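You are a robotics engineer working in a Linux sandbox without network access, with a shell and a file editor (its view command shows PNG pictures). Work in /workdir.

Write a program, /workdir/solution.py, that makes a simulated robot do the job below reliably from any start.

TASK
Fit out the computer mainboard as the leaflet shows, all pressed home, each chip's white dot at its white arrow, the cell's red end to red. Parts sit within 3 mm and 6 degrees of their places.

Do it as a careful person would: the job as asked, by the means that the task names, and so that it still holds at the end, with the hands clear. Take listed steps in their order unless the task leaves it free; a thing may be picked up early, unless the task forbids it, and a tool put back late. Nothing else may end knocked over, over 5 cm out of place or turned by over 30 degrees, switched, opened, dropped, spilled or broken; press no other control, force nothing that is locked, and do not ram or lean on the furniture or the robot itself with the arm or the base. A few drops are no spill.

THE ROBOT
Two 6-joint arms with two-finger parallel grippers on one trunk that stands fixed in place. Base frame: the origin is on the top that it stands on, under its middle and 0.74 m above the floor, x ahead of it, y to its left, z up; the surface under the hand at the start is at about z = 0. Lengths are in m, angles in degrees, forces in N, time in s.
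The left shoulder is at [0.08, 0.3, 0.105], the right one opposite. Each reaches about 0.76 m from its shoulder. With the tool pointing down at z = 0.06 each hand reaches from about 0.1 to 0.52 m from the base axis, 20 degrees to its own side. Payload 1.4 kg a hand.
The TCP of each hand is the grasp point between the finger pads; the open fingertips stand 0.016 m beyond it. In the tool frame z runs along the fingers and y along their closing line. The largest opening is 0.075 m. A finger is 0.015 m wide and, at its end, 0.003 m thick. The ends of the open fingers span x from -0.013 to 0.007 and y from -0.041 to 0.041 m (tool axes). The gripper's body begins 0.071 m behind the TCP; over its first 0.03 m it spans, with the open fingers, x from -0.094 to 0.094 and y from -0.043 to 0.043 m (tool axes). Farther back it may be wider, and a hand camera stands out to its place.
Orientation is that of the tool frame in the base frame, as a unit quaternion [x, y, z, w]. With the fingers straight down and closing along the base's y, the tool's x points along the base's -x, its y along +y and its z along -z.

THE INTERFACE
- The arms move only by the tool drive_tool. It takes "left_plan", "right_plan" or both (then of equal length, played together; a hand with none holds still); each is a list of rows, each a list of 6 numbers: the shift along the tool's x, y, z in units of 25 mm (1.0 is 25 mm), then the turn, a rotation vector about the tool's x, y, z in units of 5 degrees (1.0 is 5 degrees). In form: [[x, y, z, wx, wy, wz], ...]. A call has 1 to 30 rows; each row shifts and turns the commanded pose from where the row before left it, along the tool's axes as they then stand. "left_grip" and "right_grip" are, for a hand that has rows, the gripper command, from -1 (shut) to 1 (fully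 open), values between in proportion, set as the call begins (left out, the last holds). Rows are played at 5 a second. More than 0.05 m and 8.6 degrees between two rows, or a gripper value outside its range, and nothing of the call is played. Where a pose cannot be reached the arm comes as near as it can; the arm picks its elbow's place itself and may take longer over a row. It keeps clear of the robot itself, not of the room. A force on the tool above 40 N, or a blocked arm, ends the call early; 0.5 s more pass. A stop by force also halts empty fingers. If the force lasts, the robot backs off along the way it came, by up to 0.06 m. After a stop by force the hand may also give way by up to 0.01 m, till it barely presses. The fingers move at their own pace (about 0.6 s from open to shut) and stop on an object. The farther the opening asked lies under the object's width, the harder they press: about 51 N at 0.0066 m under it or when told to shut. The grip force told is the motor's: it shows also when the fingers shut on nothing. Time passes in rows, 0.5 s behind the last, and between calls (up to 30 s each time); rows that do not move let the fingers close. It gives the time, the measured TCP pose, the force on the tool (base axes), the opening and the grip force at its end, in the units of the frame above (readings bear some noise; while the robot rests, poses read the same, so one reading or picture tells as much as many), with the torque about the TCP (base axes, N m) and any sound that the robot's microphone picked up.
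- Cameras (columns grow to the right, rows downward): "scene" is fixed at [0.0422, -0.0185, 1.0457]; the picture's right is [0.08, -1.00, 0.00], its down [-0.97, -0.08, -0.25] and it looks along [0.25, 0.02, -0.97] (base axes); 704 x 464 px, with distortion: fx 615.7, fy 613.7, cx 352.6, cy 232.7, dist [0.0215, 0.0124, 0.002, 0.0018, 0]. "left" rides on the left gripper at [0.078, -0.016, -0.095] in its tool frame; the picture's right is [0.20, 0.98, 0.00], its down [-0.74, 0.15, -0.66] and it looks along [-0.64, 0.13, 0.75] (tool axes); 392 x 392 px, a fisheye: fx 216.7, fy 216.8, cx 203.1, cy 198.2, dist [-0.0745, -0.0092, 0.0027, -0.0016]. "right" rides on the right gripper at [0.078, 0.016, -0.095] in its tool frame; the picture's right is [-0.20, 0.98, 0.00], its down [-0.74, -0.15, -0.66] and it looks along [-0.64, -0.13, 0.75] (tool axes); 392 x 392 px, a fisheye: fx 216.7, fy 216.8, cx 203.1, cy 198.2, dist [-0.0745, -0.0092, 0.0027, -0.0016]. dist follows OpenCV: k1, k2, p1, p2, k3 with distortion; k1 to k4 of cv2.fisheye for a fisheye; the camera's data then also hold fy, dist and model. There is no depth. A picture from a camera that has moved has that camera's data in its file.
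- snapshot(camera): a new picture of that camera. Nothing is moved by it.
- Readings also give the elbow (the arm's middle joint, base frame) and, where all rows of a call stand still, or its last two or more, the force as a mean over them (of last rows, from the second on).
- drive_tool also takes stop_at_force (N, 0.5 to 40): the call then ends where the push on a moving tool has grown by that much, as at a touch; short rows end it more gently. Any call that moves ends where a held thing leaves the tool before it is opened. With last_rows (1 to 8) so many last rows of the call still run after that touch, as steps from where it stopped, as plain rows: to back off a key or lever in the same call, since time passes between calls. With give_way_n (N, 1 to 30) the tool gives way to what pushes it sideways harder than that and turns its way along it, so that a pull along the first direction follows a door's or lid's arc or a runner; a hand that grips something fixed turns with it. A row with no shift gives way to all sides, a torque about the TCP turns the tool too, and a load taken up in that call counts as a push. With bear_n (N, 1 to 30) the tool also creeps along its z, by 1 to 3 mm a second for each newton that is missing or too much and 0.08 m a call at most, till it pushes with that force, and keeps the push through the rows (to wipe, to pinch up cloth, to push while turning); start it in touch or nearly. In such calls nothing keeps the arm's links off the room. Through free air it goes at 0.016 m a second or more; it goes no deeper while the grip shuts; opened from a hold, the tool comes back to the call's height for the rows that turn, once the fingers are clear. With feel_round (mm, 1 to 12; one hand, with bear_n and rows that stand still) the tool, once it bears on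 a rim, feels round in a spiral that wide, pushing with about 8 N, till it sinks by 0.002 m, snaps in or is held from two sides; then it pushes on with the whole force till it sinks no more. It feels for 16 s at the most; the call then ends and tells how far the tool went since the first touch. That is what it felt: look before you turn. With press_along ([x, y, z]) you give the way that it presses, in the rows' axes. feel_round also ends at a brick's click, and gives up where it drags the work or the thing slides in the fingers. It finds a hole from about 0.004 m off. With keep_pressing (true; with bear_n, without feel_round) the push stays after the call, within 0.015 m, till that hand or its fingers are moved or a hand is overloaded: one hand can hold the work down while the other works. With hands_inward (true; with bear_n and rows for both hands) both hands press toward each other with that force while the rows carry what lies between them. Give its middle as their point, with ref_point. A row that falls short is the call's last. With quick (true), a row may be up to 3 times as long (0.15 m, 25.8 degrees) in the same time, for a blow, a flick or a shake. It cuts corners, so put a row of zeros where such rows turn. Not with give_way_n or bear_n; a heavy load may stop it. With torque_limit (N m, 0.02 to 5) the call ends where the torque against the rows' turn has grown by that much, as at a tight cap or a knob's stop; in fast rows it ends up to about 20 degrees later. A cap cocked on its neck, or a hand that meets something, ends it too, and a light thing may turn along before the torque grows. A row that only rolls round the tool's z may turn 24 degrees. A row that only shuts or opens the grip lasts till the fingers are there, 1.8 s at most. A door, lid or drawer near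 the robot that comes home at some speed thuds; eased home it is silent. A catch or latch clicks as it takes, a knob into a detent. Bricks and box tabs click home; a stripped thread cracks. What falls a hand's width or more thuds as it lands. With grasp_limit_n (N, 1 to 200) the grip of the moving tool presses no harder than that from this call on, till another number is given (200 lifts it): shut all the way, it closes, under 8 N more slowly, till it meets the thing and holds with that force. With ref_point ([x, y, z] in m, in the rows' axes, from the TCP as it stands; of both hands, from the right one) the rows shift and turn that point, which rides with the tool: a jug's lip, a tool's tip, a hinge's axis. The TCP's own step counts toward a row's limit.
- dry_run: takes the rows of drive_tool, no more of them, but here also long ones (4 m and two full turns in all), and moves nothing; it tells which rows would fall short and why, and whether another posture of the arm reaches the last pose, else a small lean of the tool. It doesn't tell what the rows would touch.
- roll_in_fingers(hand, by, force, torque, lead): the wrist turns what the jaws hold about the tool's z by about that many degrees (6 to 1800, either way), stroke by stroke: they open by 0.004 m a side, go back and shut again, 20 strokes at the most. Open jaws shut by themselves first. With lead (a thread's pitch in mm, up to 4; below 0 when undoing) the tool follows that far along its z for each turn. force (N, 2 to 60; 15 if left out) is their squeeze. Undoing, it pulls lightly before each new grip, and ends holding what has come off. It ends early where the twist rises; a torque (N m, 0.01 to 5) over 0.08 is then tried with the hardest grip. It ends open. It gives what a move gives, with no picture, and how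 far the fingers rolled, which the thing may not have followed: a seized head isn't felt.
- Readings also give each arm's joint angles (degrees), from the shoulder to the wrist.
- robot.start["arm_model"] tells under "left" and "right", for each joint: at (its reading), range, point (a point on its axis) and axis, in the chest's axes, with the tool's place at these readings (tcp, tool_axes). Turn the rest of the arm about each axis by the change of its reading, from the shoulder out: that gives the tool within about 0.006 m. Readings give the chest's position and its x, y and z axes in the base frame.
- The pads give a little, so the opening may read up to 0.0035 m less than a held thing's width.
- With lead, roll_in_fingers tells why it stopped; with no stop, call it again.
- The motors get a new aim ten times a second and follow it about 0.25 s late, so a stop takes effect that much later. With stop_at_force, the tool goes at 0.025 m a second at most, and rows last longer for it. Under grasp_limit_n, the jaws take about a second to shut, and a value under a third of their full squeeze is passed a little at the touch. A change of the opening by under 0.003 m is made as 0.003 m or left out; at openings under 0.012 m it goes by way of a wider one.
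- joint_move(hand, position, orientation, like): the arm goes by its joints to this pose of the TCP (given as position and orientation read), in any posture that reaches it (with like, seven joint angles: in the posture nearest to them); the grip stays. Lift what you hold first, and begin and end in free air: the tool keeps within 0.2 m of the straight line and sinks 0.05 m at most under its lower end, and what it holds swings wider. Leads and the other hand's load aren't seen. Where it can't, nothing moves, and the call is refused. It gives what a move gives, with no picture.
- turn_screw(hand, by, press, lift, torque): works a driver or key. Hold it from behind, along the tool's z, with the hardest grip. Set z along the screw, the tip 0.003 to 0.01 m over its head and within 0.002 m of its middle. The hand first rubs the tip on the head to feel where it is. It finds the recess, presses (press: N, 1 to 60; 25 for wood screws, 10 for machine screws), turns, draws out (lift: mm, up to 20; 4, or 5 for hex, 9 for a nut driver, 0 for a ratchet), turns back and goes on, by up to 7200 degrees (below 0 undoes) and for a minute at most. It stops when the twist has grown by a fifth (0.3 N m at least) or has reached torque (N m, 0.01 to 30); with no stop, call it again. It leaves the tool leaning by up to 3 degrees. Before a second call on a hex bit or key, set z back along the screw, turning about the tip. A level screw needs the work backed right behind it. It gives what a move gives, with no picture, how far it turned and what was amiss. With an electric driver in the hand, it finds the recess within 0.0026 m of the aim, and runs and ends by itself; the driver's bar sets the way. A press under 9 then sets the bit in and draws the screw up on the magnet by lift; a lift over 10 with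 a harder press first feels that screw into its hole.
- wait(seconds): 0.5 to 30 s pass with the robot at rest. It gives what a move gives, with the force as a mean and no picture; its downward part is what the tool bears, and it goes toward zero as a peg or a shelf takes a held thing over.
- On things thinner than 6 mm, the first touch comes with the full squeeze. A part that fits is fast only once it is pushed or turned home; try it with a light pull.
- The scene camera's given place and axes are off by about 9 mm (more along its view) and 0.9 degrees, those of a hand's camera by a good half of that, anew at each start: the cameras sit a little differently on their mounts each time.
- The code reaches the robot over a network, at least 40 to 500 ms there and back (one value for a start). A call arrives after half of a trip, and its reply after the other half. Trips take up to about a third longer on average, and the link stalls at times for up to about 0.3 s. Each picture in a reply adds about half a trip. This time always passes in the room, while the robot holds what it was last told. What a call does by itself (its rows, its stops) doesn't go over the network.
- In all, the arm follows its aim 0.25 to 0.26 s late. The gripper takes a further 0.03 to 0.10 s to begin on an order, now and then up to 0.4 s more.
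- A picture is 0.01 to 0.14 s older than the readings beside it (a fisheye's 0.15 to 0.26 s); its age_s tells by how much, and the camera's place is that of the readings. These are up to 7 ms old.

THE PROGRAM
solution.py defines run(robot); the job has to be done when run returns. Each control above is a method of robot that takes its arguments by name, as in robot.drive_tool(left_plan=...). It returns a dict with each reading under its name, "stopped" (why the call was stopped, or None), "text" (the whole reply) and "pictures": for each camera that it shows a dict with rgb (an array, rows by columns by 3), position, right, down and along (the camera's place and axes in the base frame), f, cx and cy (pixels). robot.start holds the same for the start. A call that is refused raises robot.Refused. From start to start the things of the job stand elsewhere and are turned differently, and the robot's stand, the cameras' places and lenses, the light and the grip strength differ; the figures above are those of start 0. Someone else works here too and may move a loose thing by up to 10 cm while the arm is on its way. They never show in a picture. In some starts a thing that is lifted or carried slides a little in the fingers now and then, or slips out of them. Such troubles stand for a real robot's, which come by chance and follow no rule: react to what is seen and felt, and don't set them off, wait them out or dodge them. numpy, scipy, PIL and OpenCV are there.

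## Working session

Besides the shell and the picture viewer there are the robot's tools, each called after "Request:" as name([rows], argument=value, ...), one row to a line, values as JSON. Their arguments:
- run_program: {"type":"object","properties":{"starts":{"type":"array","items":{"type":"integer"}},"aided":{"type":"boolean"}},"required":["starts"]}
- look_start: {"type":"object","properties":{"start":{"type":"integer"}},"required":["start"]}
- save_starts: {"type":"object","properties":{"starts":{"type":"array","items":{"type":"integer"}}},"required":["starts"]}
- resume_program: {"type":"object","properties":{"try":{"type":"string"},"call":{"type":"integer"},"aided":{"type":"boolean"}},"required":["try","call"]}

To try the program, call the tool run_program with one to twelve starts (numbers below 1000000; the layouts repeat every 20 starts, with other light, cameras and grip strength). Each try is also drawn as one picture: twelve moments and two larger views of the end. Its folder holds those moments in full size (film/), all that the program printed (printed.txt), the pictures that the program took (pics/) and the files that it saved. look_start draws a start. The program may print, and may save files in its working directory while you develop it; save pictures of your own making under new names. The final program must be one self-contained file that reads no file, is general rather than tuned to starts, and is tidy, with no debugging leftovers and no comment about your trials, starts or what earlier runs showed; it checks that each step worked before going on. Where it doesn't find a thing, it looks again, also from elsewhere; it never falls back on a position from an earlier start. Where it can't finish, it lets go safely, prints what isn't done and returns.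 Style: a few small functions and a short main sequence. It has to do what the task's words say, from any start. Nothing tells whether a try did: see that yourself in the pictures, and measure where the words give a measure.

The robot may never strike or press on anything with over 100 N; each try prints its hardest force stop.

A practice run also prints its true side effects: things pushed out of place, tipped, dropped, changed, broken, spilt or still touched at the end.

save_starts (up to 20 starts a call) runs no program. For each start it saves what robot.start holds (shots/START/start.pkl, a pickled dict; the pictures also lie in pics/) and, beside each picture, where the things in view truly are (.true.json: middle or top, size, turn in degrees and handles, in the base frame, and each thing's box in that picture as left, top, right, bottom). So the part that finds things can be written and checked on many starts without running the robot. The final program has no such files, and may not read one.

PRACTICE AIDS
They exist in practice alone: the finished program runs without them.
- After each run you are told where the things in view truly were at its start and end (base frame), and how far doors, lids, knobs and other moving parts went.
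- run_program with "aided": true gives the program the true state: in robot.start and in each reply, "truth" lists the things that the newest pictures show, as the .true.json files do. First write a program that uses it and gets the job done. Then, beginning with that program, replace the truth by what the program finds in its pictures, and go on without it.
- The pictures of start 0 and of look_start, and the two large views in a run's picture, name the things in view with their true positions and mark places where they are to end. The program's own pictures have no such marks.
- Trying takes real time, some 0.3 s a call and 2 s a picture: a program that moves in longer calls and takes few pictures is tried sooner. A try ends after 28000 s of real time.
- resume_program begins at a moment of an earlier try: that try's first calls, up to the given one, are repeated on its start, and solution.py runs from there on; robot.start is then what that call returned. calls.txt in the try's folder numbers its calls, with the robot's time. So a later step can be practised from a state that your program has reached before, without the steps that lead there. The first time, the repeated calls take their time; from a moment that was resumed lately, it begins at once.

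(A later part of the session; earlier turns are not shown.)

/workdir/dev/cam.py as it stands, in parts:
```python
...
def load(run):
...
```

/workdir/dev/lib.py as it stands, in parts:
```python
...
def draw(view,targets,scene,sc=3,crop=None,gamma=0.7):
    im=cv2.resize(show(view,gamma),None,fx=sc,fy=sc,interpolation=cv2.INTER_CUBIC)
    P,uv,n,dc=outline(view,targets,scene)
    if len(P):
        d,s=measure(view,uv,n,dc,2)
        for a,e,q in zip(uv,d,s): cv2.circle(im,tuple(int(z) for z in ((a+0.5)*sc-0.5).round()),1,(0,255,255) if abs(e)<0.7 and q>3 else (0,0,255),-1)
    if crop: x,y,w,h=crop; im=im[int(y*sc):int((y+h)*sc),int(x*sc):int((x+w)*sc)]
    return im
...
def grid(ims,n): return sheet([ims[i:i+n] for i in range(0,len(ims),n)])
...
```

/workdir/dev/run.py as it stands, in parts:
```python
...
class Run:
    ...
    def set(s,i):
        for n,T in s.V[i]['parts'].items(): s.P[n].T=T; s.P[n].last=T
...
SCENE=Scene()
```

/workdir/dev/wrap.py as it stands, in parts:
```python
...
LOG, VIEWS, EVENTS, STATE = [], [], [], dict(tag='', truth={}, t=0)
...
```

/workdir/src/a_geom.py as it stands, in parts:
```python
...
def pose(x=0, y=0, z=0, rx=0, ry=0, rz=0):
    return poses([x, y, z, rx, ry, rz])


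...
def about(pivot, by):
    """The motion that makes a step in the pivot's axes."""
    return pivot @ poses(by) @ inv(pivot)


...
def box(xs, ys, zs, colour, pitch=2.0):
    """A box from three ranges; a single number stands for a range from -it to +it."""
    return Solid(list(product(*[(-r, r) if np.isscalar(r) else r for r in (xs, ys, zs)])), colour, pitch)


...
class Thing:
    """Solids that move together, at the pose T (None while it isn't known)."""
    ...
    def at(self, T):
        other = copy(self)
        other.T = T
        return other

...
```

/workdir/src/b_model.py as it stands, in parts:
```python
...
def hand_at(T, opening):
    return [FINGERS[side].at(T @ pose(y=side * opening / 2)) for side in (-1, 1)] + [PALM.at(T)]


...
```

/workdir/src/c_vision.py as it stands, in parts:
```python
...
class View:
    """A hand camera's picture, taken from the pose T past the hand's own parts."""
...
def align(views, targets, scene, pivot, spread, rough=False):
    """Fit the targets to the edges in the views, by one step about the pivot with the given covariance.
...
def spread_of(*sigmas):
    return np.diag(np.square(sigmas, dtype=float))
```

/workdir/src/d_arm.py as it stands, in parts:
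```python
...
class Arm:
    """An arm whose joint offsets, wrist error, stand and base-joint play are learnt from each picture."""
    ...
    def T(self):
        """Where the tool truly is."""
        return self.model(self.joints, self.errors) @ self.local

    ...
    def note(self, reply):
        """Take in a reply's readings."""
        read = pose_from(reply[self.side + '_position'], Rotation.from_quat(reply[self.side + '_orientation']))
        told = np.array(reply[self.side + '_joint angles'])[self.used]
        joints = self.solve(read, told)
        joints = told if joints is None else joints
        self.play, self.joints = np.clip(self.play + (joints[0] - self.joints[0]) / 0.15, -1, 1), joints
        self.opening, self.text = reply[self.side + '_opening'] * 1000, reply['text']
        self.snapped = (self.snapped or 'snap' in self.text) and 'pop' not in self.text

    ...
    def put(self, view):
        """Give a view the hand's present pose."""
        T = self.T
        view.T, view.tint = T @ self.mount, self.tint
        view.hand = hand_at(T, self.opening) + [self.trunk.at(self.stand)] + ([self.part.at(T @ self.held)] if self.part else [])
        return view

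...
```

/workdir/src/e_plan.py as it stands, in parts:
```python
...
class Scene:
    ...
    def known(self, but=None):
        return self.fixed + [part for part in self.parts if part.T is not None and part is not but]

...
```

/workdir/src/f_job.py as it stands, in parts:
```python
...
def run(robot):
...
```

```bash
cd /workdir && cat dev/wrap.py; cat dev/run.py; cat dev/lib.py; cat dev/tr.sh; cat dev/presses.py; ls runs; ls runs/012_start0 | head -20; cat mk.sh; cat tmp/t1.py
```

```text
# ======== development logging
import pickle, time, traceback
np.set_printoptions(precision=2, suppress=True, linewidth=200)
LOG, VIEWS, EVENTS, STATE = [], [], [], dict(tag='', truth={}, t=0)
CAP = 1100
_F = open('trace.txt', 'w')
def say(*a):
    print('[%d %.0fs]' % (len(LOG), STATE['t']), *a, file=_F, flush=True)
class Rec:
    def __init__(s, robot): s.robot = robot; s.start = robot.start; s.Refused = robot.Refused
    def __getattr__(s, name):
        def call(**kw):
            if len(LOG) > CAP: raise RuntimeError('call cap')
            r = getattr(s.robot, name)(**kw); LOG.append((name, kw, {k: v for k, v in r.items() if k != 'pictures'})); STATE['t'] = r.get('time', STATE['t'])
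            x = extra_text(r)
            if x and name == 'drive_tool': say('   TEXT', x[:200])
            return r
        return call
def extra_text(r):
    return ' | '.join(l for l in r['text'].split('\n') if l and not l.startswith(('time', 'left_', 'right_', 'chest', 'left joints', 'right joints', 'stops so far')))
def hook(owner, name):
    def deco(f):
        g = globals() if owner is None else None
        old = g[name] if g else getattr(owner, name)
        new = lambda *a, **k: f(old, *a, **k)
        if g: g[name] = new
        else: setattr(owner, name, new)
    return deco
def brief(T): return '(%.1f %.1f %.1f yaw %.0f tilt %.0f)' % (*T[:3, 3], np.degrees(np.arctan2(-T[0, 1], T[1, 1])), np.degrees(np.arccos(min(1, abs(T[2, 2])))) if T[2, 2] < -0.5 and 0 else np.degrees(np.arccos(np.clip(T[2, 2], -1, 1))))
def world_miss(A, B): return (step(A, B).reshape(2, 3) @ A[:3, :3].T).ravel()
@hook(Arm, 'look')
def _(old, arm, view=None):
    T, st, t = arm.T, arm.stand, time.process_time(); v = old(arm, view)
    say('  look %d %s' % (len(VIEWS), arm.side[0]), arm.T[:3, 3].round(), 'corr', world_miss(T, arm.T).round(1), 'fit %.2f' % v.fit, 'RESTAND' + brief(arm.stand @ inv(st)) if arm.stand is not st else '', 'cpu %.1f' % (time.process_time() - t))
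    VIEWS.append(dict(T=v.T, tool=arm.T, open=arm.opening, fit=v.fit, count=0, tag=STATE['tag'], f=v.focal, c=v.centre, bend=v.bend, tint=v.tint, side=arm.side, call=len(LOG), stand=arm.stand,
                      parts={p.name: p.T for p in arm.scene.parts}, load=(arm.part.name, arm.held) if arm.part else None, joints=arm.joints))
    return v
@hook(Arm, 'settle')
def _(old, arm, T, within, tries):
    n = len(LOG); r = old(arm, T, within, tries); say('  settle n=%d' % (len(LOG) - n), world_miss(T, arm.T)); return r
@hook(Arm, 'fit_fingers')
def _(old, arm, view):
    m = arm.mount; r = old(arm, view); say('fingers', r, (arm.mount @ inv(m))[:3, 3]); return r
@hook(Arm, 'drive')
def _(old, arm, *a, **k):
    try: return old(arm, *a, **k)
    finally:
        if STATE.get('press') is not None:
            r = LOG[-1][2]; say('   press', world_miss(STATE['press'], arm.T @ arm.held), 'F', np.array(r.get(arm.side + '_mean force', r[arm.side + '_ft_force'])).round(1), 'o %.1f' % arm.opening)
@hook(None, 'press')
def _(old, arm, part, home):
    STATE['press'] = min(part.homes, key=lambda h: abs(h - home).sum())
    try: return old(arm, part, home)
    finally: STATE['press'] = None
@hook(None, 'press_on_top')
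def _(old, *a):
    say('TROUBLE top press'); print(STATE['tag'], 'top press', len(LOG)); old(*a)
@hook(None, 'look_at_load')
def _(old, arm):
    h = arm.held; STATE['al'] = []; old(arm); say('  in hand', step(pose(), pose(z=4 - TIP) @ arm.held @ inv(h) @ pose(z=TIP - 4)), STATE['al'][-2:], 'o %.1f' % arm.opening)
@hook(None, 'align')
def _(old, *a, **k):
    r = old(*a, **k); STATE.setdefault('al', []).append('%.2f/%d' % r[2:]); return r
@hook(None, 'recheck')
def _(old, arm, part, planned):
    T = part.T
    try: old(arm, part, planned)
    finally: say('  recheck', world_miss(T, part.last), STATE['al'][-2:], 'q', STATE.get('q'))
@hook(None, 'quality_of')
def _(old, part, Ts, *a):
    r = STATE['q'] = old(part, Ts, *a)
    if len(Ts) > 1 or part.spread is None: say('  quality', part.name, r)
    return r
@hook(None, 'lying')
def _(old, part, *a):
    t = time.process_time(); r = old(part, *a); say('  lying', part.name, brief(r[0] @ pose(*part.middle)), 'q %.2f cpu %.1f' % (r[1], time.process_time() - t)); return r
@hook(None, 'inspect')
def _(old, scene, part, T):
    r = old(scene, part, T); say(' inspect', r, STATE['al'][-1], brief(part.T @ pose(*part.middle)) if r else ''); return r
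@hook(None, 'dot_lead')
def _(old, chip, views):
    r = old(chip, views)
    if abs(r) < 30: say('  dot', chip.name, '%.1f' % r)
    return r
@hook(None, 'find_kit')
def _(old, *a):
    r = old(*a); say('  kit', brief(r[0]), '%.2f' % r[1]); return r
@hook(None, 'plan')
def _(old, arms, part):
    t = time.process_time(); arm, g, T = r = old(arms, part)
    say('PLAN', part.name, arm.side, 'from', brief(part.T), 'to', brief(T), 'w %.0f slant %.0f/%.0f yaw %.0f tip %.1f cpu %.1f' % (g.width, slant(part.T @ g.T), slant(T @ g.T), np.degrees(np.arctan2(-(T @ g.T)[0, 1], (T @ g.T)[1, 1])), (g.T @ [0, 0, TIP, 1])[2], time.process_time() - t)); return r
@hook(None, 'pick')
def _(old, arm, part, grip):
    try: old(arm, part, grip)
    finally: say(' picked o %.1f' % arm.opening)
@hook(None, 'attempt')
def _(old, subject, action, *a):
    STATE['tag'] = subject; say('=====', subject)
    def inner(*b):
        try: action(*b)
        except Trouble as e: say('TROUBLE', e); raise type(e)('%s [%d]' % (e, len(LOG)))
    return old(subject, inner, *a)
@hook(None, 'run')
def _(old, robot):
    try: old(Rec(robot))
    except Exception: print(traceback.format_exc()[-1500:])
    finally:
        print('calls', len(LOG), 'looks', len(VIEWS), 'time %.0f cpu %.0f' % (STATE['t'], time.process_time()), 'presses', sum('   press' in l and 0 for l in []))
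        pickle.dump((LOG, VIEWS), open('log.pkl', 'wb'))
exec(open('/workdir/dev/lib.py').read())
_load('e_plan','f_job')
class Run:
    def __init__(s,name):
        s.d=glob.glob('/workdir/runs/'+name)[0]; s.LOG,s.V=pickle.load(open(s.d+'/log.pkl','rb'))
        s.files=sorted([f for f in glob.glob(s.d+'/pics/*.png') if not f.split('/')[-1].startswith('000_')],key=lambda f:int(f.split('/')[-1].split('_')[0]))
        s.nsnap=np.cumsum([l[0]=='snapshot' for l in s.LOG]); s.scene=SCENE; s.P={p.name:p for p in SCENE.parts}
    def view(s,i):
        d=s.V[i]; v=View.__new__(View); v.rgb=cv2.imread(s.files[s.nsnap[d['call']-1]-1])[...,::-1].astype(np.float32)
        v.T,v.focal,v.centre,v.bend,v.tint,v.fit,v.d=d['T'],d['f'],d['c'],d['bend'],d['tint'],d['fit'],d
        v.hand=hand_at(d['tool'],d['open'])+[Thing(trunk_shape(-1 if d['side']=='left' else 1),d['stand'])]
        if d['load']: v.hand.append(s.P[d['load'][0]].at(d['tool']@d['load'][1]))
        return v
    def set(s,i):
        for n,T in s.V[i]['parts'].items(): s.P[n].T=T; s.P[n].last=T
    def between(s,a,b): return [i for i,d in enumerate(s.V) if a<=d['call']<=b]
SCENE=Scene()
import sys,pickle,json,glob,copy,time
def _load(*names):
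    for n in names: exec(compile(open('/workdir/src/%s.py'%n).read(),n,'exec'),globals())
_load('a_geom','c_vision')
np.set_printoptions(precision=2,suppress=True,linewidth=180)
def cam_pose(p):
    T=np.eye(4); T[:3,:3]=Rotation.from_matrix(np.array([p['right'],p['down'],p['along']]).T).as_matrix(); T[:3,3]=np.array(p['position'])*1000; return T
def tool_pose(r,side):
    T=np.eye(4); T[:3,:3]=Rotation.from_quat(r[side+'_orientation']).as_matrix(); T[:3,3]=np.array(r[side+'_position'])*1000; return T
def show(view,gamma=0.7): return (255*(np.clip(view.rgb[...,::-1],0,255)/255.)**gamma).astype(np.uint8)
def draw(view,targets,scene,sc=3,crop=None,gamma=0.7):
    im=cv2.resize(show(view,gamma),None,fx=sc,fy=sc,interpolation=cv2.INTER_CUBIC)
    P,uv,n,dc=outline(view,targets,scene)
    if len(P):
        d,s=measure(view,uv,n,dc,2)
        for a,e,q in zip(uv,d,s): cv2.circle(im,tuple(int(z) for z in ((a+0.5)*sc-0.5).round()),1,(0,255,255) if abs(e)<0.7 and q>3 else (0,0,255),-1)
    if crop: x,y,w,h=crop; im=im[int(y*sc):int((y+h)*sc),int(x*sc):int((x+w)*sc)]
    return im
def sheet(rows):
    n=max(len(r) for r in rows); return np.vstack([np.hstack(r+[np.zeros_like(rows[0][0])]*(n-len(r))) for r in rows])
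def grid(ims,n): return sheet([ims[i:i+n] for i in range(0,len(ims),n)])
def zoom(v,P,half,n=300,gamma=0.7,up=(0,0,1),things=(),label=None):
    P=np.array(P,float); t=v.T[:3,3]; d=P-t; L=norm(d); d/=L
    r=np.cross(d,up)
    if norm(r)<0.2: r=np.cross(d,[1,0,0])
    r/=norm(r); w=np.cross(d,r)
    g=np.linspace(-half,half,n); W=P+g[None,:,None]*r+g[:,None,None]*w
    im=sample(show(v,gamma),v.project(W.reshape(-1,3)).reshape(n,n,2),cv2.INTER_LANCZOS4)
    for th in things:
        Q=carry(th.T,th.samples[:,:3])-t; ray=Q/norm(Q,axis=1)[:,None]; vis=cast(list(things)+v.hand,t,ray)[0]>norm(Q,axis=1)-1
        s=L/(Q@d); x=(Q@r*s+half)/(2*half)*(n-1); y=(Q@w*s+half)/(2*half)*(n-1)
        for a,b,k in zip(x[vis],y[vis],s[vis]):
            if k>0 and 0<=a<n-2 and 0<=b<n-2: im[int(round(b)):int(round(b))+2,int(round(a)):int(round(a))+2]=(255,0,255)
    cv2.putText(im,label or '%.0f %.0f %.0f'%tuple(t-P),(2,12),0,.4,(0,255,255),1)
    return im
def best_views(B,P,k,minang=14):
    c=[]; P=np.array(P,float)
    for v in B:
        uv=v.project(P[None]); Q=P-v.T[:3,3]
        if not v.shows(uv)[0] or norm(uv-v.centre)>175: continue
        if (cast(v.hand,v.T[:3,3],v.rays(uv+np.array([[0,0],[12,0],[-12,0],[0,12],[0,-12]])))[0]<norm(Q)).any(): continue
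        c.append((norm(Q)*getattr(v,'dull',1),v))
    c.sort(key=lambda a:a[0]); out=[]
    for _,v in c:
        d=v.T[:3,3]-P; d/=norm(d)
        if all(d@e<np.cos(np.radians(minang)) for e,_ in out): out.append((d,v))
    return [v for _,v in out[:k]]
def shapefit(groups,build,p,free,reaches=(4,3,3,2,2,2,2,2),prior=3.0):
    """groups: dicts(views, scene, pivot, spread, X); build(p,view,g)->targets (Things) before the group's motion X."""
    for reach in reaches:
        H=np.eye(len(free))/prior**2; b=np.zeros(len(free)); keep=[]; res=[]
        for g in groups:
            g.setdefault('x',np.zeros(6)); JP=[];JC=[];D=[];S=[]
            for v in g['views']:
                X=g['pivot']@poses(g['x'])@inv(g['pivot'])
                tg=build(p,v,g)
                for t in tg: t.T=X@t.T
                P,uv,n,dc=outline(v,tg,g['scene']+tg)
                if len(P)<3: continue
                d,s=measure(v,uv,n,dc,reach)
                allP=np.vstack([carry(t.T,t.samples[:,:3]) for t in tg])
                from scipy.spatial import cKDTree
                idx=cKDTree(allP).query(P)[1]
                if '_W' not in p or p['_W'][0]!=(id(g),id(v),reach,str(p.get('_it'))):pass
                Wt=[]
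                for t in tg:
                    for so in t.solids: Wt.append(edge_weights(so))
                cols=[]
                for k in free:
                    q=dict(p); q[k]+=0.01; t2=build(q,v,g); j=0; out=[]
                    for t in t2:
                        for so in t.solids: out.append(carry(X@t.T,Wt[j]@so.corners)); j+=1
                    cols.append(((v.project(np.vstack(out)[idx])-uv)*n).sum(1)/0.01)
                JP.append(np.array(cols).T); D.append(d); S.append(s)
                JC.append(((v.project(carry(g['pivot']@poses(g['x']+0.01*np.eye(6))@inv(g['pivot'])@inv(X),P))-uv)*n).sum(2).T/0.01)
            if not D: continue
            Jp,Jc,d,s=np.vstack(JP),np.vstack(JC),np.concatenate(D),np.concatenate(S)
            w=np.clip(s/12,0,1)**2/(1+(d/(0.25*reach))**2)**2; res.append(abs(d)[s>3])
            Pi=inv(g['spread']); A=inv(Jc.T@(Jc*w[:,None])+Pi); Cc=Jc.T@(Jp*w[:,None]); bc=Jc.T@(w*d)-Pi@g['x']
            H+=Jp.T@(Jp*w[:,None])-Cc.T@A@Cc; b+=Jp.T@(w*d)-Cc.T@A@bc; keep.append((g,A,Cc,bc))
        x=np.linalg.solve(H,b)
        for k,dx in zip(free,x): p[k]+=dx
        for g,A,Cc,bc in keep: g['x']=g['x']+A@(bc-Cc@x)
    res=np.concatenate(res); sd=np.sqrt(np.diag(inv(H)))*0.5
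    print('median %.3f n %d'%(np.median(res),len(res))); print(', '.join('%s=%.2f%s'%(k,p[k],'(%.1f)'%e if e>0.15 else '') for k,e in zip(free,sd)))
def edge_weights(so):
    if not hasattr(so,'_W'):
        W=np.zeros((len(so.samples),len(so.corners)))
        for r,s in zip(W,so.samples):
            rel=so.corners-s[:3]; t=rel@s[3:]; on=np.flatnonzero(norm(rel-t[:,None]*s[3:],axis=1)<1e-4)
            i,j=on[t[on].argmin()],on[t[on].argmax()]; r[i]=t[j]/(t[j]-t[i]); r[j]=1-r[i]
        so._W=W
    return so._W
_load('b_model','c_region','d_arm')
OFF={1:(-50,50),2:(0,-100),5:(0,-100),10:(0,50),12:(0,50),13:(-50,-100),17:(-50,0)}
def kit_of(st): return np.array([363.,26,0])+np.r_[OFF.get(st%20,(0,0)),0]
def unpack(d):
    v=View.__new__(View); v.rgb=d['rgb'].astype(np.float32); v.T=d['T']; v.focal,v.centre,v.bend=d['f'],d['c'],d['bend']; v.hand=hand_at(d['tool'],d['open']); v.open=d['open']; v.tint=np.zeros(3); v.tool=d['tool']; v.tag=d['tag']; v.fit=d['fit']; v.count=d['count']; return v
def load_views(run):
    LOG,ex=pickle.load(open('/workdir/runs/%s/log.pkl'%run,'rb'))
    return {k:[unpack(d) for d in ex[k]] for k in ('left','right')}
def all_views():
    out=[]
    for run in ('003_start0','004_start14','004_start18','005_start14'):
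        for side,ds in pickle.load(open('/workdir/tmp/%s.pkl'%run,'rb')).items():
            last=[]
            for d in ds:
                v=unpack(d); v.run=run; v.side=side; v.start=int(run.split('start')[1]); v.dull=1 if (v.start,side) in ((0,'left'),(14,'right'),(18,'right'),(18,'left')) else 1.2
                if any(abs(step(v.T,T)).max()<7 for T in last): continue
                last.append(v.T); out.append(v)
    return out
def truth(start):
    T=json.load(open('/workdir/shots/%d/pics/000_scene.true.json'%start))['things']
    for c in ('left','right'): T+=json.load(open('/workdir/shots/%d/pics/000_%s.true.json'%(start,c)))['things']
    return T
def plot(series,w=420,h=300,xr=None,yr=None,label=''):
    """series: list of (x,y,colour)."""
    im=np.full((h,w,3),255,np.uint8); X=np.concatenate([s[0] for s in series]); Y=np.concatenate([s[1] for s in series])
    xr=xr or (X.min(),X.max()); yr=yr or (Y.min(),Y.max())
    fx=lambda x:int(30+(x-xr[0])/(xr[1]-xr[0])*(w-40)); fy=lambda y:int(h-20-(y-yr[0])/(yr[1]-yr[0])*(h-35))
    for r,f,hor in ((xr,fx,0),(yr,fy,1)):
        st=10**np.floor(np.log10((r[1]-r[0])/3)); st*= 5 if (r[1]-r[0])/st>20 else 2 if (r[1]-r[0])/st>9 else 1
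        for t in np.arange(np.ceil(r[0]/st),r[1]/st+1e-9)*st:
            c=(120,120,120) if abs(t)<1e-9 else (225,225,225)
            if hor: cv2.line(im,(30,f(t)),(w,f(t)),c); cv2.putText(im,'%g'%round(t,4),(0,f(t)+4),0,.35,(0,0,0))
            else: cv2.line(im,(f(t),0),(f(t),h-20),c); cv2.putText(im,'%g'%round(t,4),(f(t)-8,h-6),0,.35,(0,0,0))
    for x,y,c in series:
        for a,b in zip(x,y):
            if xr[0]<=a<=xr[1] and yr[0]<=b<=yr[1]: cv2.circle(im,(fx(a),fy(b)),2,c,-1)
    cv2.putText(im,label,(35,12),0,.45,(0,0,200)); return im
COL=[(200,0,0),(0,150,0),(0,0,220),(0,160,200),(180,0,180),(90,90,90),(200,160,0),(0,0,0)]
# sh dev/tr.sh RUN FROM TO : trace lines between two call numbers
awk -v a=$2 -v b=$3 '{n=substr($1,2)+0; if(n>=a&&n<=b) print}' runs/$1/trace.txt | sed -E 's/ cpu [0-9.]+//; s/ [0-9]+s\]/]/; s/  +/ /g; s/\[ /[/g; s/ \]/]/g' | cut -c1-170
import sys,re,glob
for run in sys.argv[1:]:
  for d in sorted(glob.glob('runs/'+run+'*')):
    print('##',d); name='';cur=[];pick='';last='';hand=''
    def flush():
        global cur
        if cur: print('  %-14s'%name[:14],' '.join(cur))
        cur=[]
    for l in open(d+'/trace.txt'):
        n=l.split()[0][1:]
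        m=re.search(r'===== (.*)',l)
        if m: flush(); name=m.group(1); continue
        v=re.findall(r'-?\d+\.?\d*',l.split(']',1)[1])
        if 'settle' in l:
            flush(); last='n%s(%s %s %s)'%tuple([v[0]]+['%.1f'%float(a) for a in v[1:4]])
        elif 'picked' in l: print('  %-14s'%name[:14],'[%s] PICK'%n,last,'o',v[0])
        elif '   press' in l:
            if not cur: cur=['  [%s]'%n,last,'at(%.1f %.1f)'%(float(v[0]),float(v[1]))]
            cur.append('%.1f@%.0f'%(float(v[2]),float(v[8])))
        elif 'heard' in l: cur.append(l.split('heard:')[1].strip().upper()[:12])
        elif 'TROUBLE' in l and 'nowhere' not in l and 'no way' not in l and 'no longer' not in l: flush(); print('  !!',l.strip()[:80])
    flush()
002_start1
003_start0
004_start14
004_start18
005_start14
006_start0
006_start14
007_start3
007_start7
008_start0
008_start2
008_start4
008_start9
009_start2
010_start2
011_start0
012_start0
012_start1
012_start12
012_start13
012_start2
012_start3
012_start5
012_start7
calls.txt
film
film.png
log.pkl
pics
printed.txt
solution.py
trace.txt
cd /workdir; cat src/a_geom.py src/b_model.py src/c_vision.py src/c_region.py src/d_arm.py src/e_plan.py src/f_job.py "$@" > solution.py
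exec(open('/workdir/dev/run.py').read())
class Rb: pass
ims=[]
for name in sorted(glob.glob('runs/012*'))+['runs/008_start4','runs/008_start9']:
    name=name[5:]; R=Run(name); st=int(name.split('start')[1]); r=Rb(); r.start=pickle.load(open('shots/%d/start.pkl'%st,'rb'))
    snaps=[i for i,l in enumerate(R.LOG) if l[0]=='snapshot']
    for side in ('left','right'):
        first=next(d for d in R.V if d['side']==side); k=snaps.index(first['call']-1)-1
        arm=Arm(r,side,SCENE); arm.stand=first['stand']; arm.note(R.LOG[snaps[k]][2]); pic=dict(r.start['pictures'][side],rgb=cv2.imread(R.files[k])[...,::-1])
        v=arm.put(View(pic)); hand,v.hand=v.hand,[]; R.set(0); out=''
        for bg,sp in ((SCENE.known(),(4,4,4)),(SCENE.known(),(5,5,10)),([Thing([box(900,900,(-9,0),MAT,0)],pose())],(5,5,10))):
            piv=arm.T@pose(z=10); piv[:3,:3]=v.T[:3,:3]
            off,_,fit,cnt=align([v],hand[:2],bg+hand,piv,spread_of(*sp,.1,.1,.1),True)
            out+=' | %s %.2f/%d'%(off[:3].round(1),fit,cnt)
        print(name,side[0],out)
        hs=[h.at(about(piv,off)@h.T) for h in hand]
        if len(ims)<16: ims.append(draw(v,hs[:2],bg+hs,2,(80,130,240,160)))
cv2.imwrite('tmp/m.png',grid(ims,4))
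```

```bash
cd /workdir && sed -i 's/arm.note(R.LOG\[snaps\[k\]\]\[2\])/arm.note(R.LOG[snaps[k]-1][2])/' tmp/t1.py && python tmp/t1.py 2>&1 | tail -30
```

```text
012_start0 l  | [-1.9 -1.9  6.1] 0.83/85 | [-1.9 -2.   6.2] 0.83/85 | [ 3.9 -4.7 29.3] 0.48/74
012_start0 r  | [-0.9  0.5  3.7] 0.75/86 | [-0.9  0.4  3.7] 0.76/87 | [-6.1 -1.2 21.4] 0.37/57
012_start1 l  | [-4.1 -0.9 -4.3] 0.75/90 | [-4.1 -0.9 -4.4] 0.75/90 | [-0.4 -2.9 10.4] 0.59/89
012_start1 r  | [-5.  -2.4 -4.7] 0.54/60 | [-5.  -2.3 -4.8] 0.55/62 | [-5.  -2.3 -5. ] 0.64/98
012_start12 l  | [-5.4 -1.2  4. ] 0.74/92 | [-5.4 -1.2  4. ] 0.73/91 | [-2.  -3.1 19. ] 0.51/78
012_start12 r  | [-2.4 -3.  -9.7] 0.60/80 | [-2.4 -2.9 -9.9] 0.60/81 | [-2.4 -2.7 -9.9] 0.62/95
012_start13 l  | [-3.1 -3.3  0.9] 0.56/67 | [-3.1 -3.3  1. ] 0.57/67 | [-4.7 -2.3 -5.6] 0.55/83
012_start13 r  | [ 3.3 -4.  -2.3] 0.77/90 | [ 3.3 -4.  -2.3] 0.77/90 | [ 3.3 -3.9 -2.3] 0.66/101
012_start2 l  | [-1.2 -0.3  2.9] 0.48/42 | [-1.  -0.4  3.6] 0.51/45 | [ 3.  -2.2 19. ] 0.47/72
012_start2 r  | [ 2.3 -4.8  5.7] 0.87/101 | [ 2.3 -4.8  5.8] 0.86/101 | [ 2.3 -4.8  5.9] 0.74/112
012_start3 l  | [ 1.5  3.8 -1.5] 0.80/93 | [ 1.5  3.9 -1.5] 0.80/93 | [ 0.4 12.2 -3.5] 0.50/76
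012_start3 r  | [-0.7 -1.6  3.6] 0.82/98 | [-0.7 -1.6  3.7] 0.82/97 | [-0.8 -1.6  3.7] 0.69/105
012_start5 l  | [1.9 3.6 2.1] 0.65/61 | [1.9 3.6 2.1] 0.65/61 | [ 0.9 11.4  0.3] 0.54/82
012_start5 r  | [-3.8 -3.6 -0.8] 0.80/98 | [-3.8 -3.6 -0.8] 0.80/98 | [-3.8 -3.6 -0.9] 0.68/103
012_start7 l  | [-2.7  7.   3.2] 0.55/66 | [-2.8  7.2  3.2] 0.53/64 | [-5.1  0.3 -9. ] 0.48/73
012_start7 r  | [-2.6 -2.6 -2.2] 0.83/105 | [-2.6 -2.6 -2.2] 0.83/105 | [-7.6 -4.7 14.1] 0.44/67
008_start4 l  | [-5.2  1.   9.3] 0.83/83 | [-5.2  1.   9.6] 0.83/82 | [-0.2 -2.2 33.5] 0.45/69
008_start4 r  | [ 1.5  3.5 15.7] 0.68/69 | [ 1.5  3.3 16.1] 0.71/72 | [ 9.5 -4.  26.4] 0.19/29
008_start9 l  | [ 0.4 -0.3 -7. ] 0.78/81 | [ 0.4 -0.2 -7. ] 0.79/82 | [ 3.  -1.4  2.1] 0.56/85
008_start9 r  | [-5.2 -2.8 -4.4] 0.70/93 | [-5.2 -2.8 -4.5] 0.73/95 | [-5.3 -2.7 -4.4] 0.63/96
```

```bash
cd /workdir && cat > tmp/t1.py <<'EOF'
exec(open('/workdir/dev/run.py').read())
class Rb: pass
ims=[]
for name in ['runs/012_start7','runs/012_start2','runs/012_start1','runs/012_start13','runs/008_start4','runs/012_start12']:
    name=name[5:]; R=Run(name); st=int(name.split('start')[1]); r=Rb(); r.start=pickle.load(open('shots/%d/start.pkl'%st,'rb'))
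    snaps=[i for i,l in enumerate(R.LOG) if l[0]=='snapshot']
    for side in ('left','right'):
        first=next(d for d in R.V if d['side']==side); k=snaps.index(first['call']-1)-1
        arm=Arm(r,side,SCENE); arm.stand=first['stand']; arm.note(R.LOG[snaps[k]-1][2]); pic=dict(r.start['pictures'][side],rgb=cv2.imread(R.files[k])[...,::-1])
        v=arm.put(View(pic)); hand,v.hand=v.hand,[]; R.set(0); out=''
        for bg,sp in ((SCENE.known(),(4,4,4)),):
            piv=arm.T@pose(z=10); piv[:3,:3]=v.T[:3,:3]
            off,_,fit,cnt=align([v],hand[:2],bg+hand,piv,spread_of(*sp,.1,.1,.1),True)
        hs=[h.at(about(piv,off)@h.T) for h in hand]
        ims.append(draw(v,hs[:2],bg+hs,2,(60,150,280,170)))
cv2.imwrite('tmp/m.png',grid(ims,3))
EOF
python tmp/t1.py; grep -h fingers runs/012_start7/trace.txt
```

```text
[6 8s] fingers True [7.81 1.2  2.26]
[13 22s] fingers True [-3.88  1.84 -0.11]
[620 919s] TROUBLE the fingers missed it
```

View /workdir/tmp/m.png

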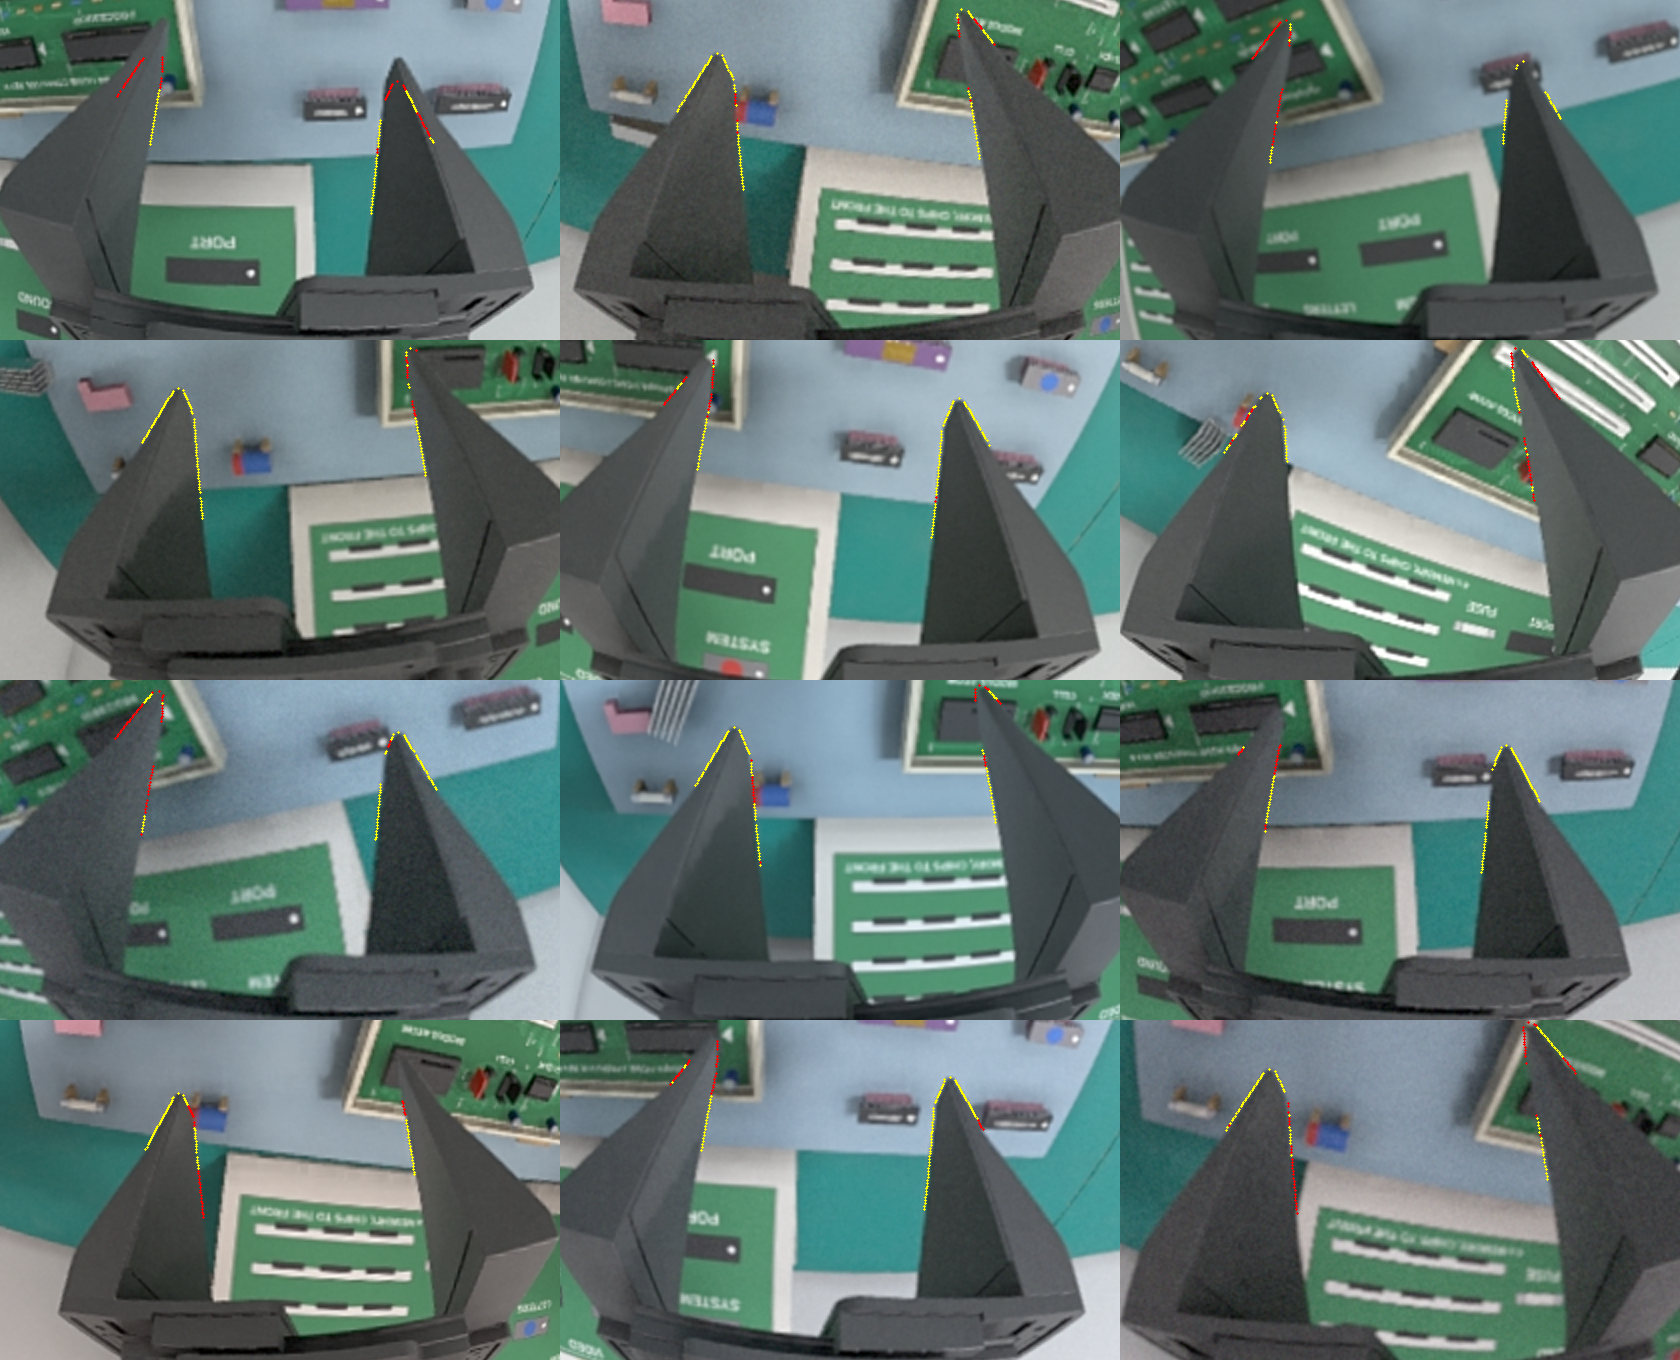

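```bash
cd /workdir && cat > tmp/t2.py <<'EOF'
exec(open('/workdir/dev/run.py').read())
class Rb: pass
ims=[]
for name in sorted(glob.glob('runs/012*'))+['runs/008_start4','runs/008_start9']:
    name=name[5:]; R=Run(name); st=int(name.split('start')[1]); r=Rb(); r.start=pickle.load(open('shots/%d/start.pkl'%st,'rb'))
    snaps=[i for i,l in enumerate(R.LOG) if l[0]=='snapshot']
    for side in ('left','right'):
        ks=[]; op=75
        for i,l in enumerate(R.LOG):
            if l[0]=='drive_tool': op=l[2][side+'_opening']*1000
            if l[0]=='snapshot' and l[1]['camera']==side and op>74.5: ks.append((snaps.index(i),op))
        arm=Arm(r,side,SCENE); out=''
        for n,mode in ((4,'mean'),(7,'mean'),(7,'max'),(40,'mean')):
            pics=np.array([cv2.imread(R.files[k])[...,::-1] for k,_ in ks[:n]],np.float32)
            rgb=((pics/255)**2.2).mean(0)**(1/2.2)*255 if mode=='mean' else pics.max(0)
            v=View(dict(r.start['pictures'][side],rgb=rgb),arm.mount); hand=hand_at(pose(),75); bg=[Thing([box(900,900,(200,209),(130,150,160),0)],pose())]
            piv=pose(z=10); piv[:3,:3]=v.T[:3,:3]
            off,_,fit,cnt=align([v],hand[:2],bg+hand,piv,spread_of(4,4,8,.1,.1,.1),True)
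            out+=' | %d %s %.2f'%(len(pics),off[:3].round(1),fit)
            if n==7 and mode=='mean' and len(ims)<12:
                hs=[h.at(about(piv,off)@h.T) for h in hand]; ims.append(draw(v,hs[:2],bg+hs,2,(60,130,280,150)))
        print(name[-7:],side[0],'%.1f'%ks[1][1],out)
cv2.imwrite('tmp/m.png',grid(ims,3))
EOF
python tmp/t2.py
```

```text
Traceback (most recent call last):
  File "/workdir/tmp/t2.py", line 18, in <module>
    off,_,fit,cnt=align([v],hand[:2],bg+hand,piv,spread_of(4,4,8,.1,.1,.1),True)
                  ~~~~~^^^^^^^^^^^^^^^^^^^^^^^^^^^^^^^^^^^^^^^^^^^^^^^^^^^^^^^^^
  File "c_vision", line 116, in align
  File "c_vision", line 93, in rough_step
  File "c_vision", line 46, in outline
TypeError: can only concatenate list (not "tuple") to list
```

View /workdir/tmp/m.png

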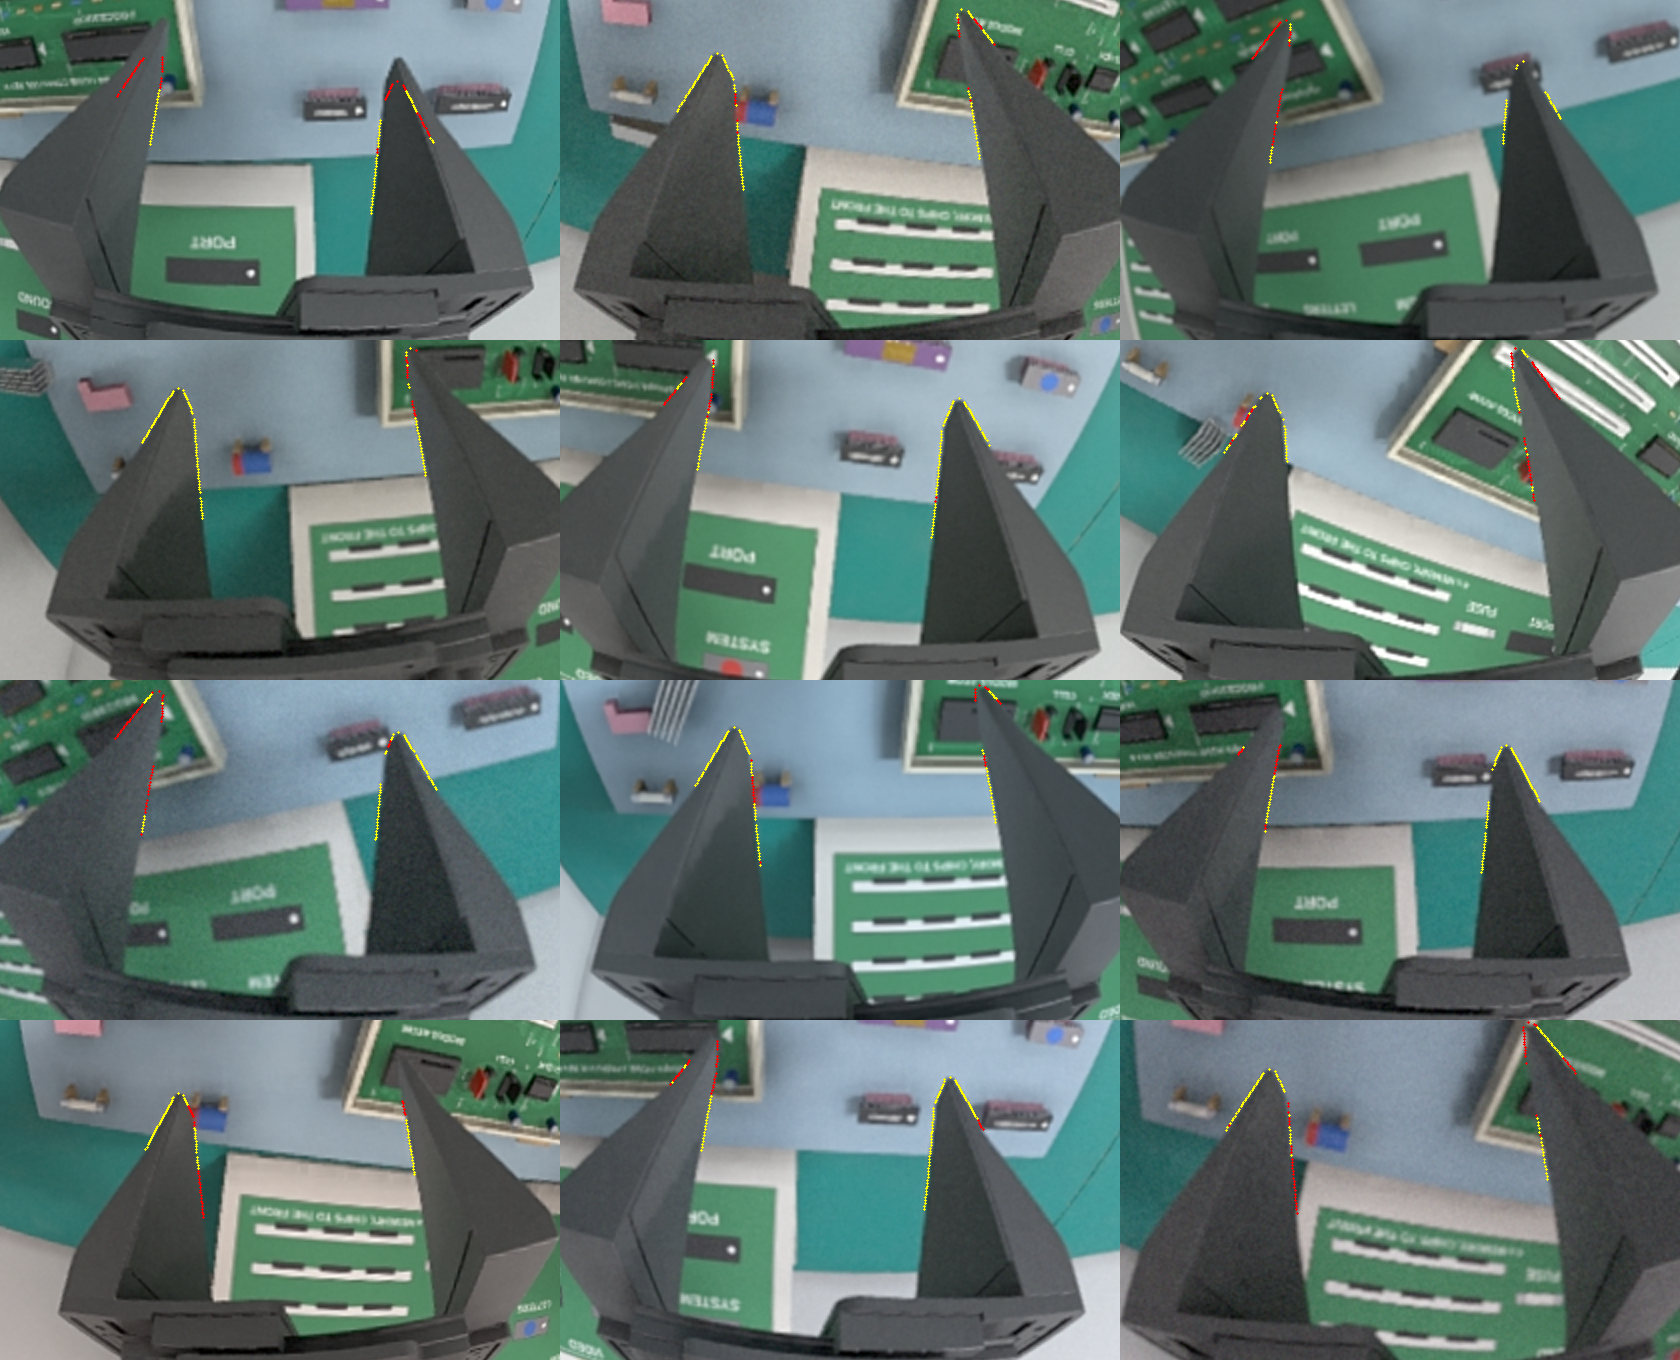

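```bash
cd /workdir && sed -i 's/rgb=rgb),arm.mount)/rgb=rgb),arm.mount,[])/' tmp/t2.py && python tmp/t2.py
```

```text
_start0 l 75.0  | 4 [-1.9 -1.9  5.9] 0.83 | 7 [-1.9 -1.9  5.9] 0.91 | 7 [-1.9 -1.9  6. ] 0.94 | 17 [-1.9 -1.8  5.9] 0.99
_start0 r 75.0  | 4 [-1.   0.3  4.1] 0.93 | 7 [-1.   0.2  4.1] 0.95 | 7 [-1.   0.1  4.2] 0.95 | 40 [-1.   0.2  4. ] 0.97
_start1 l 75.1  | 4 [-4.1 -0.8 -4.7] 0.89 | 7 [-4.1 -0.8 -4.8] 0.99 | 7 [-4.1 -0.8 -4.7] 0.97 | 40 [-4.1 -0.7 -4.8] 1.00
_start1 r 75.1  | 4 [-5.  -2.4 -5. ] 0.95 | 7 [-5.  -2.4 -5. ] 0.99 | 7 [-5.1 -2.5 -4.9] 0.96 | 40 [-5.  -2.5 -4.8] 0.99
start12 l 75.0  | 4 [-5.4 -1.3  3.8] 0.91 | 7 [-5.4 -1.3  3.7] 0.99 | 7 [-5.4 -1.3  4. ] 0.97 | 31 [-5.4 -1.5  4.6] 1.00
start12 r 75.0  | 4 [-2.3 -2.6 -9.9] 0.90 | 7 [-2.3 -2.6 -9.9] 0.95 | 7 [-2.2 -2.6 -9.9] 0.91 | 40 [-2.3 -2.7 -9.7] 0.99
start13 l 74.9  | 4 [-3.  -3.5  1.8] 0.87 | 7 [-2.9 -3.5  1.9] 0.91 | 7 [-2.9 -3.5  1.9] 0.98 | 7 [-2.9 -3.5  1.9] 0.91
start13 r 74.9  | 4 [ 3.4 -3.8 -2.4] 0.99 | 7 [ 3.4 -3.8 -2.5] 0.99 | 7 [ 3.3 -3.9 -2.3] 0.98 | 19 [ 3.4 -3.7 -2.6] 0.99
_start2 l 74.9  | 4 [-0.9 -0.4  4. ] 0.75 | 7 [-0.9 -0.3  4. ] 0.91 | 7 [-0.9 -0.3  4.1] 0.96 | 40 [-0.9 -0.4  4.6] 0.99
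_start2 r 74.9  | 4 [ 2.3 -5.1  6.1] 1.00 | 7 [ 2.3 -5.1  6.1] 1.00 | 7 [ 2.3 -5.2  6.2] 1.00 | 40 [ 2.3 -5.1  6.1] 1.00
_start3 l 75.0  | 4 [ 1.5  3.8 -1.6] 0.89 | 7 [ 1.5  3.8 -1.6] 0.97 | 7 [ 1.5  3.7 -1.5] 0.96 | 40 [ 1.4  3.8 -1.6] 0.99
_start3 r 75.0  | 4 [-0.8 -1.5  3.6] 0.99 | 7 [-0.7 -1.6  3.7] 1.00 | 7 [-0.7 -1.7  3.7] 0.97 | 40 [-0.8 -1.6  3.7] 1.00
_start5 l 74.9  | 4 [2.  3.7 2.3] 0.89 | 7 [2.  3.7 2.4] 0.98 | 7 [2.  3.5 2.6] 0.94 | 40 [2.  3.5 2.6] 1.00
_start5 r 74.9  | 4 [-3.8 -4.1 -0.5] 0.94 | 7 [-3.8 -4.1 -0.5] 0.95 | 7 [-3.8 -4.1 -0.6] 0.94 | 40 [-3.8 -4.2 -0.4] 0.95
_start7 l 75.0  | 4 [-1.7 -1.5  5.1] 0.91 | 7 [-1.7 -1.5  5. ] 0.98 | 7 [-1.6 -1.6  5.2] 0.99 | 40 [-1.6 -1.7  5.7] 1.00
_start7 r 75.0  | 4 [-2.6 -2.7 -2.1] 0.97 | 7 [-2.6 -2.7 -2.1] 0.99 | 7 [-2.6 -2.8 -2. ] 0.98 | 19 [-2.6 -2.7 -2.1] 1.00
_start4 l 75.0  | 4 [-5.2  0.9  9.4] 0.80 | 7 [-5.3  1.1  8.9] 0.82 | 7 [-5.2  1.   9.3] 0.87 | 40 [-5.2  0.8 10.1] 0.99
_start4 r 75.0  | 4 [ 1.5  3.1 16.2] 0.95 | 7 [ 1.5  3.1 16.2] 0.98 | 7 [ 1.6  3.  16.3] 0.97 | 40 [ 1.5  3.1 16.1] 0.99
_start9 l 74.9  | 4 [ 0.3 -0.2 -7.1] 0.82 | 7 [ 0.4 -0.2 -7. ] 0.94 | 7 [ 0.4 -0.3 -7. ] 0.95 | 40 [ 0.4 -0.2 -6.9] 0.99
_start9 r 74.9  | 4 [-5.2 -2.6 -4.5] 0.96 | 7 [-5.2 -2.6 -4.4] 0.93 | 7 [-5.2 -2.7 -4.4] 0.96 | 40 [-5.3 -2.7 -4.4] 0.99
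```

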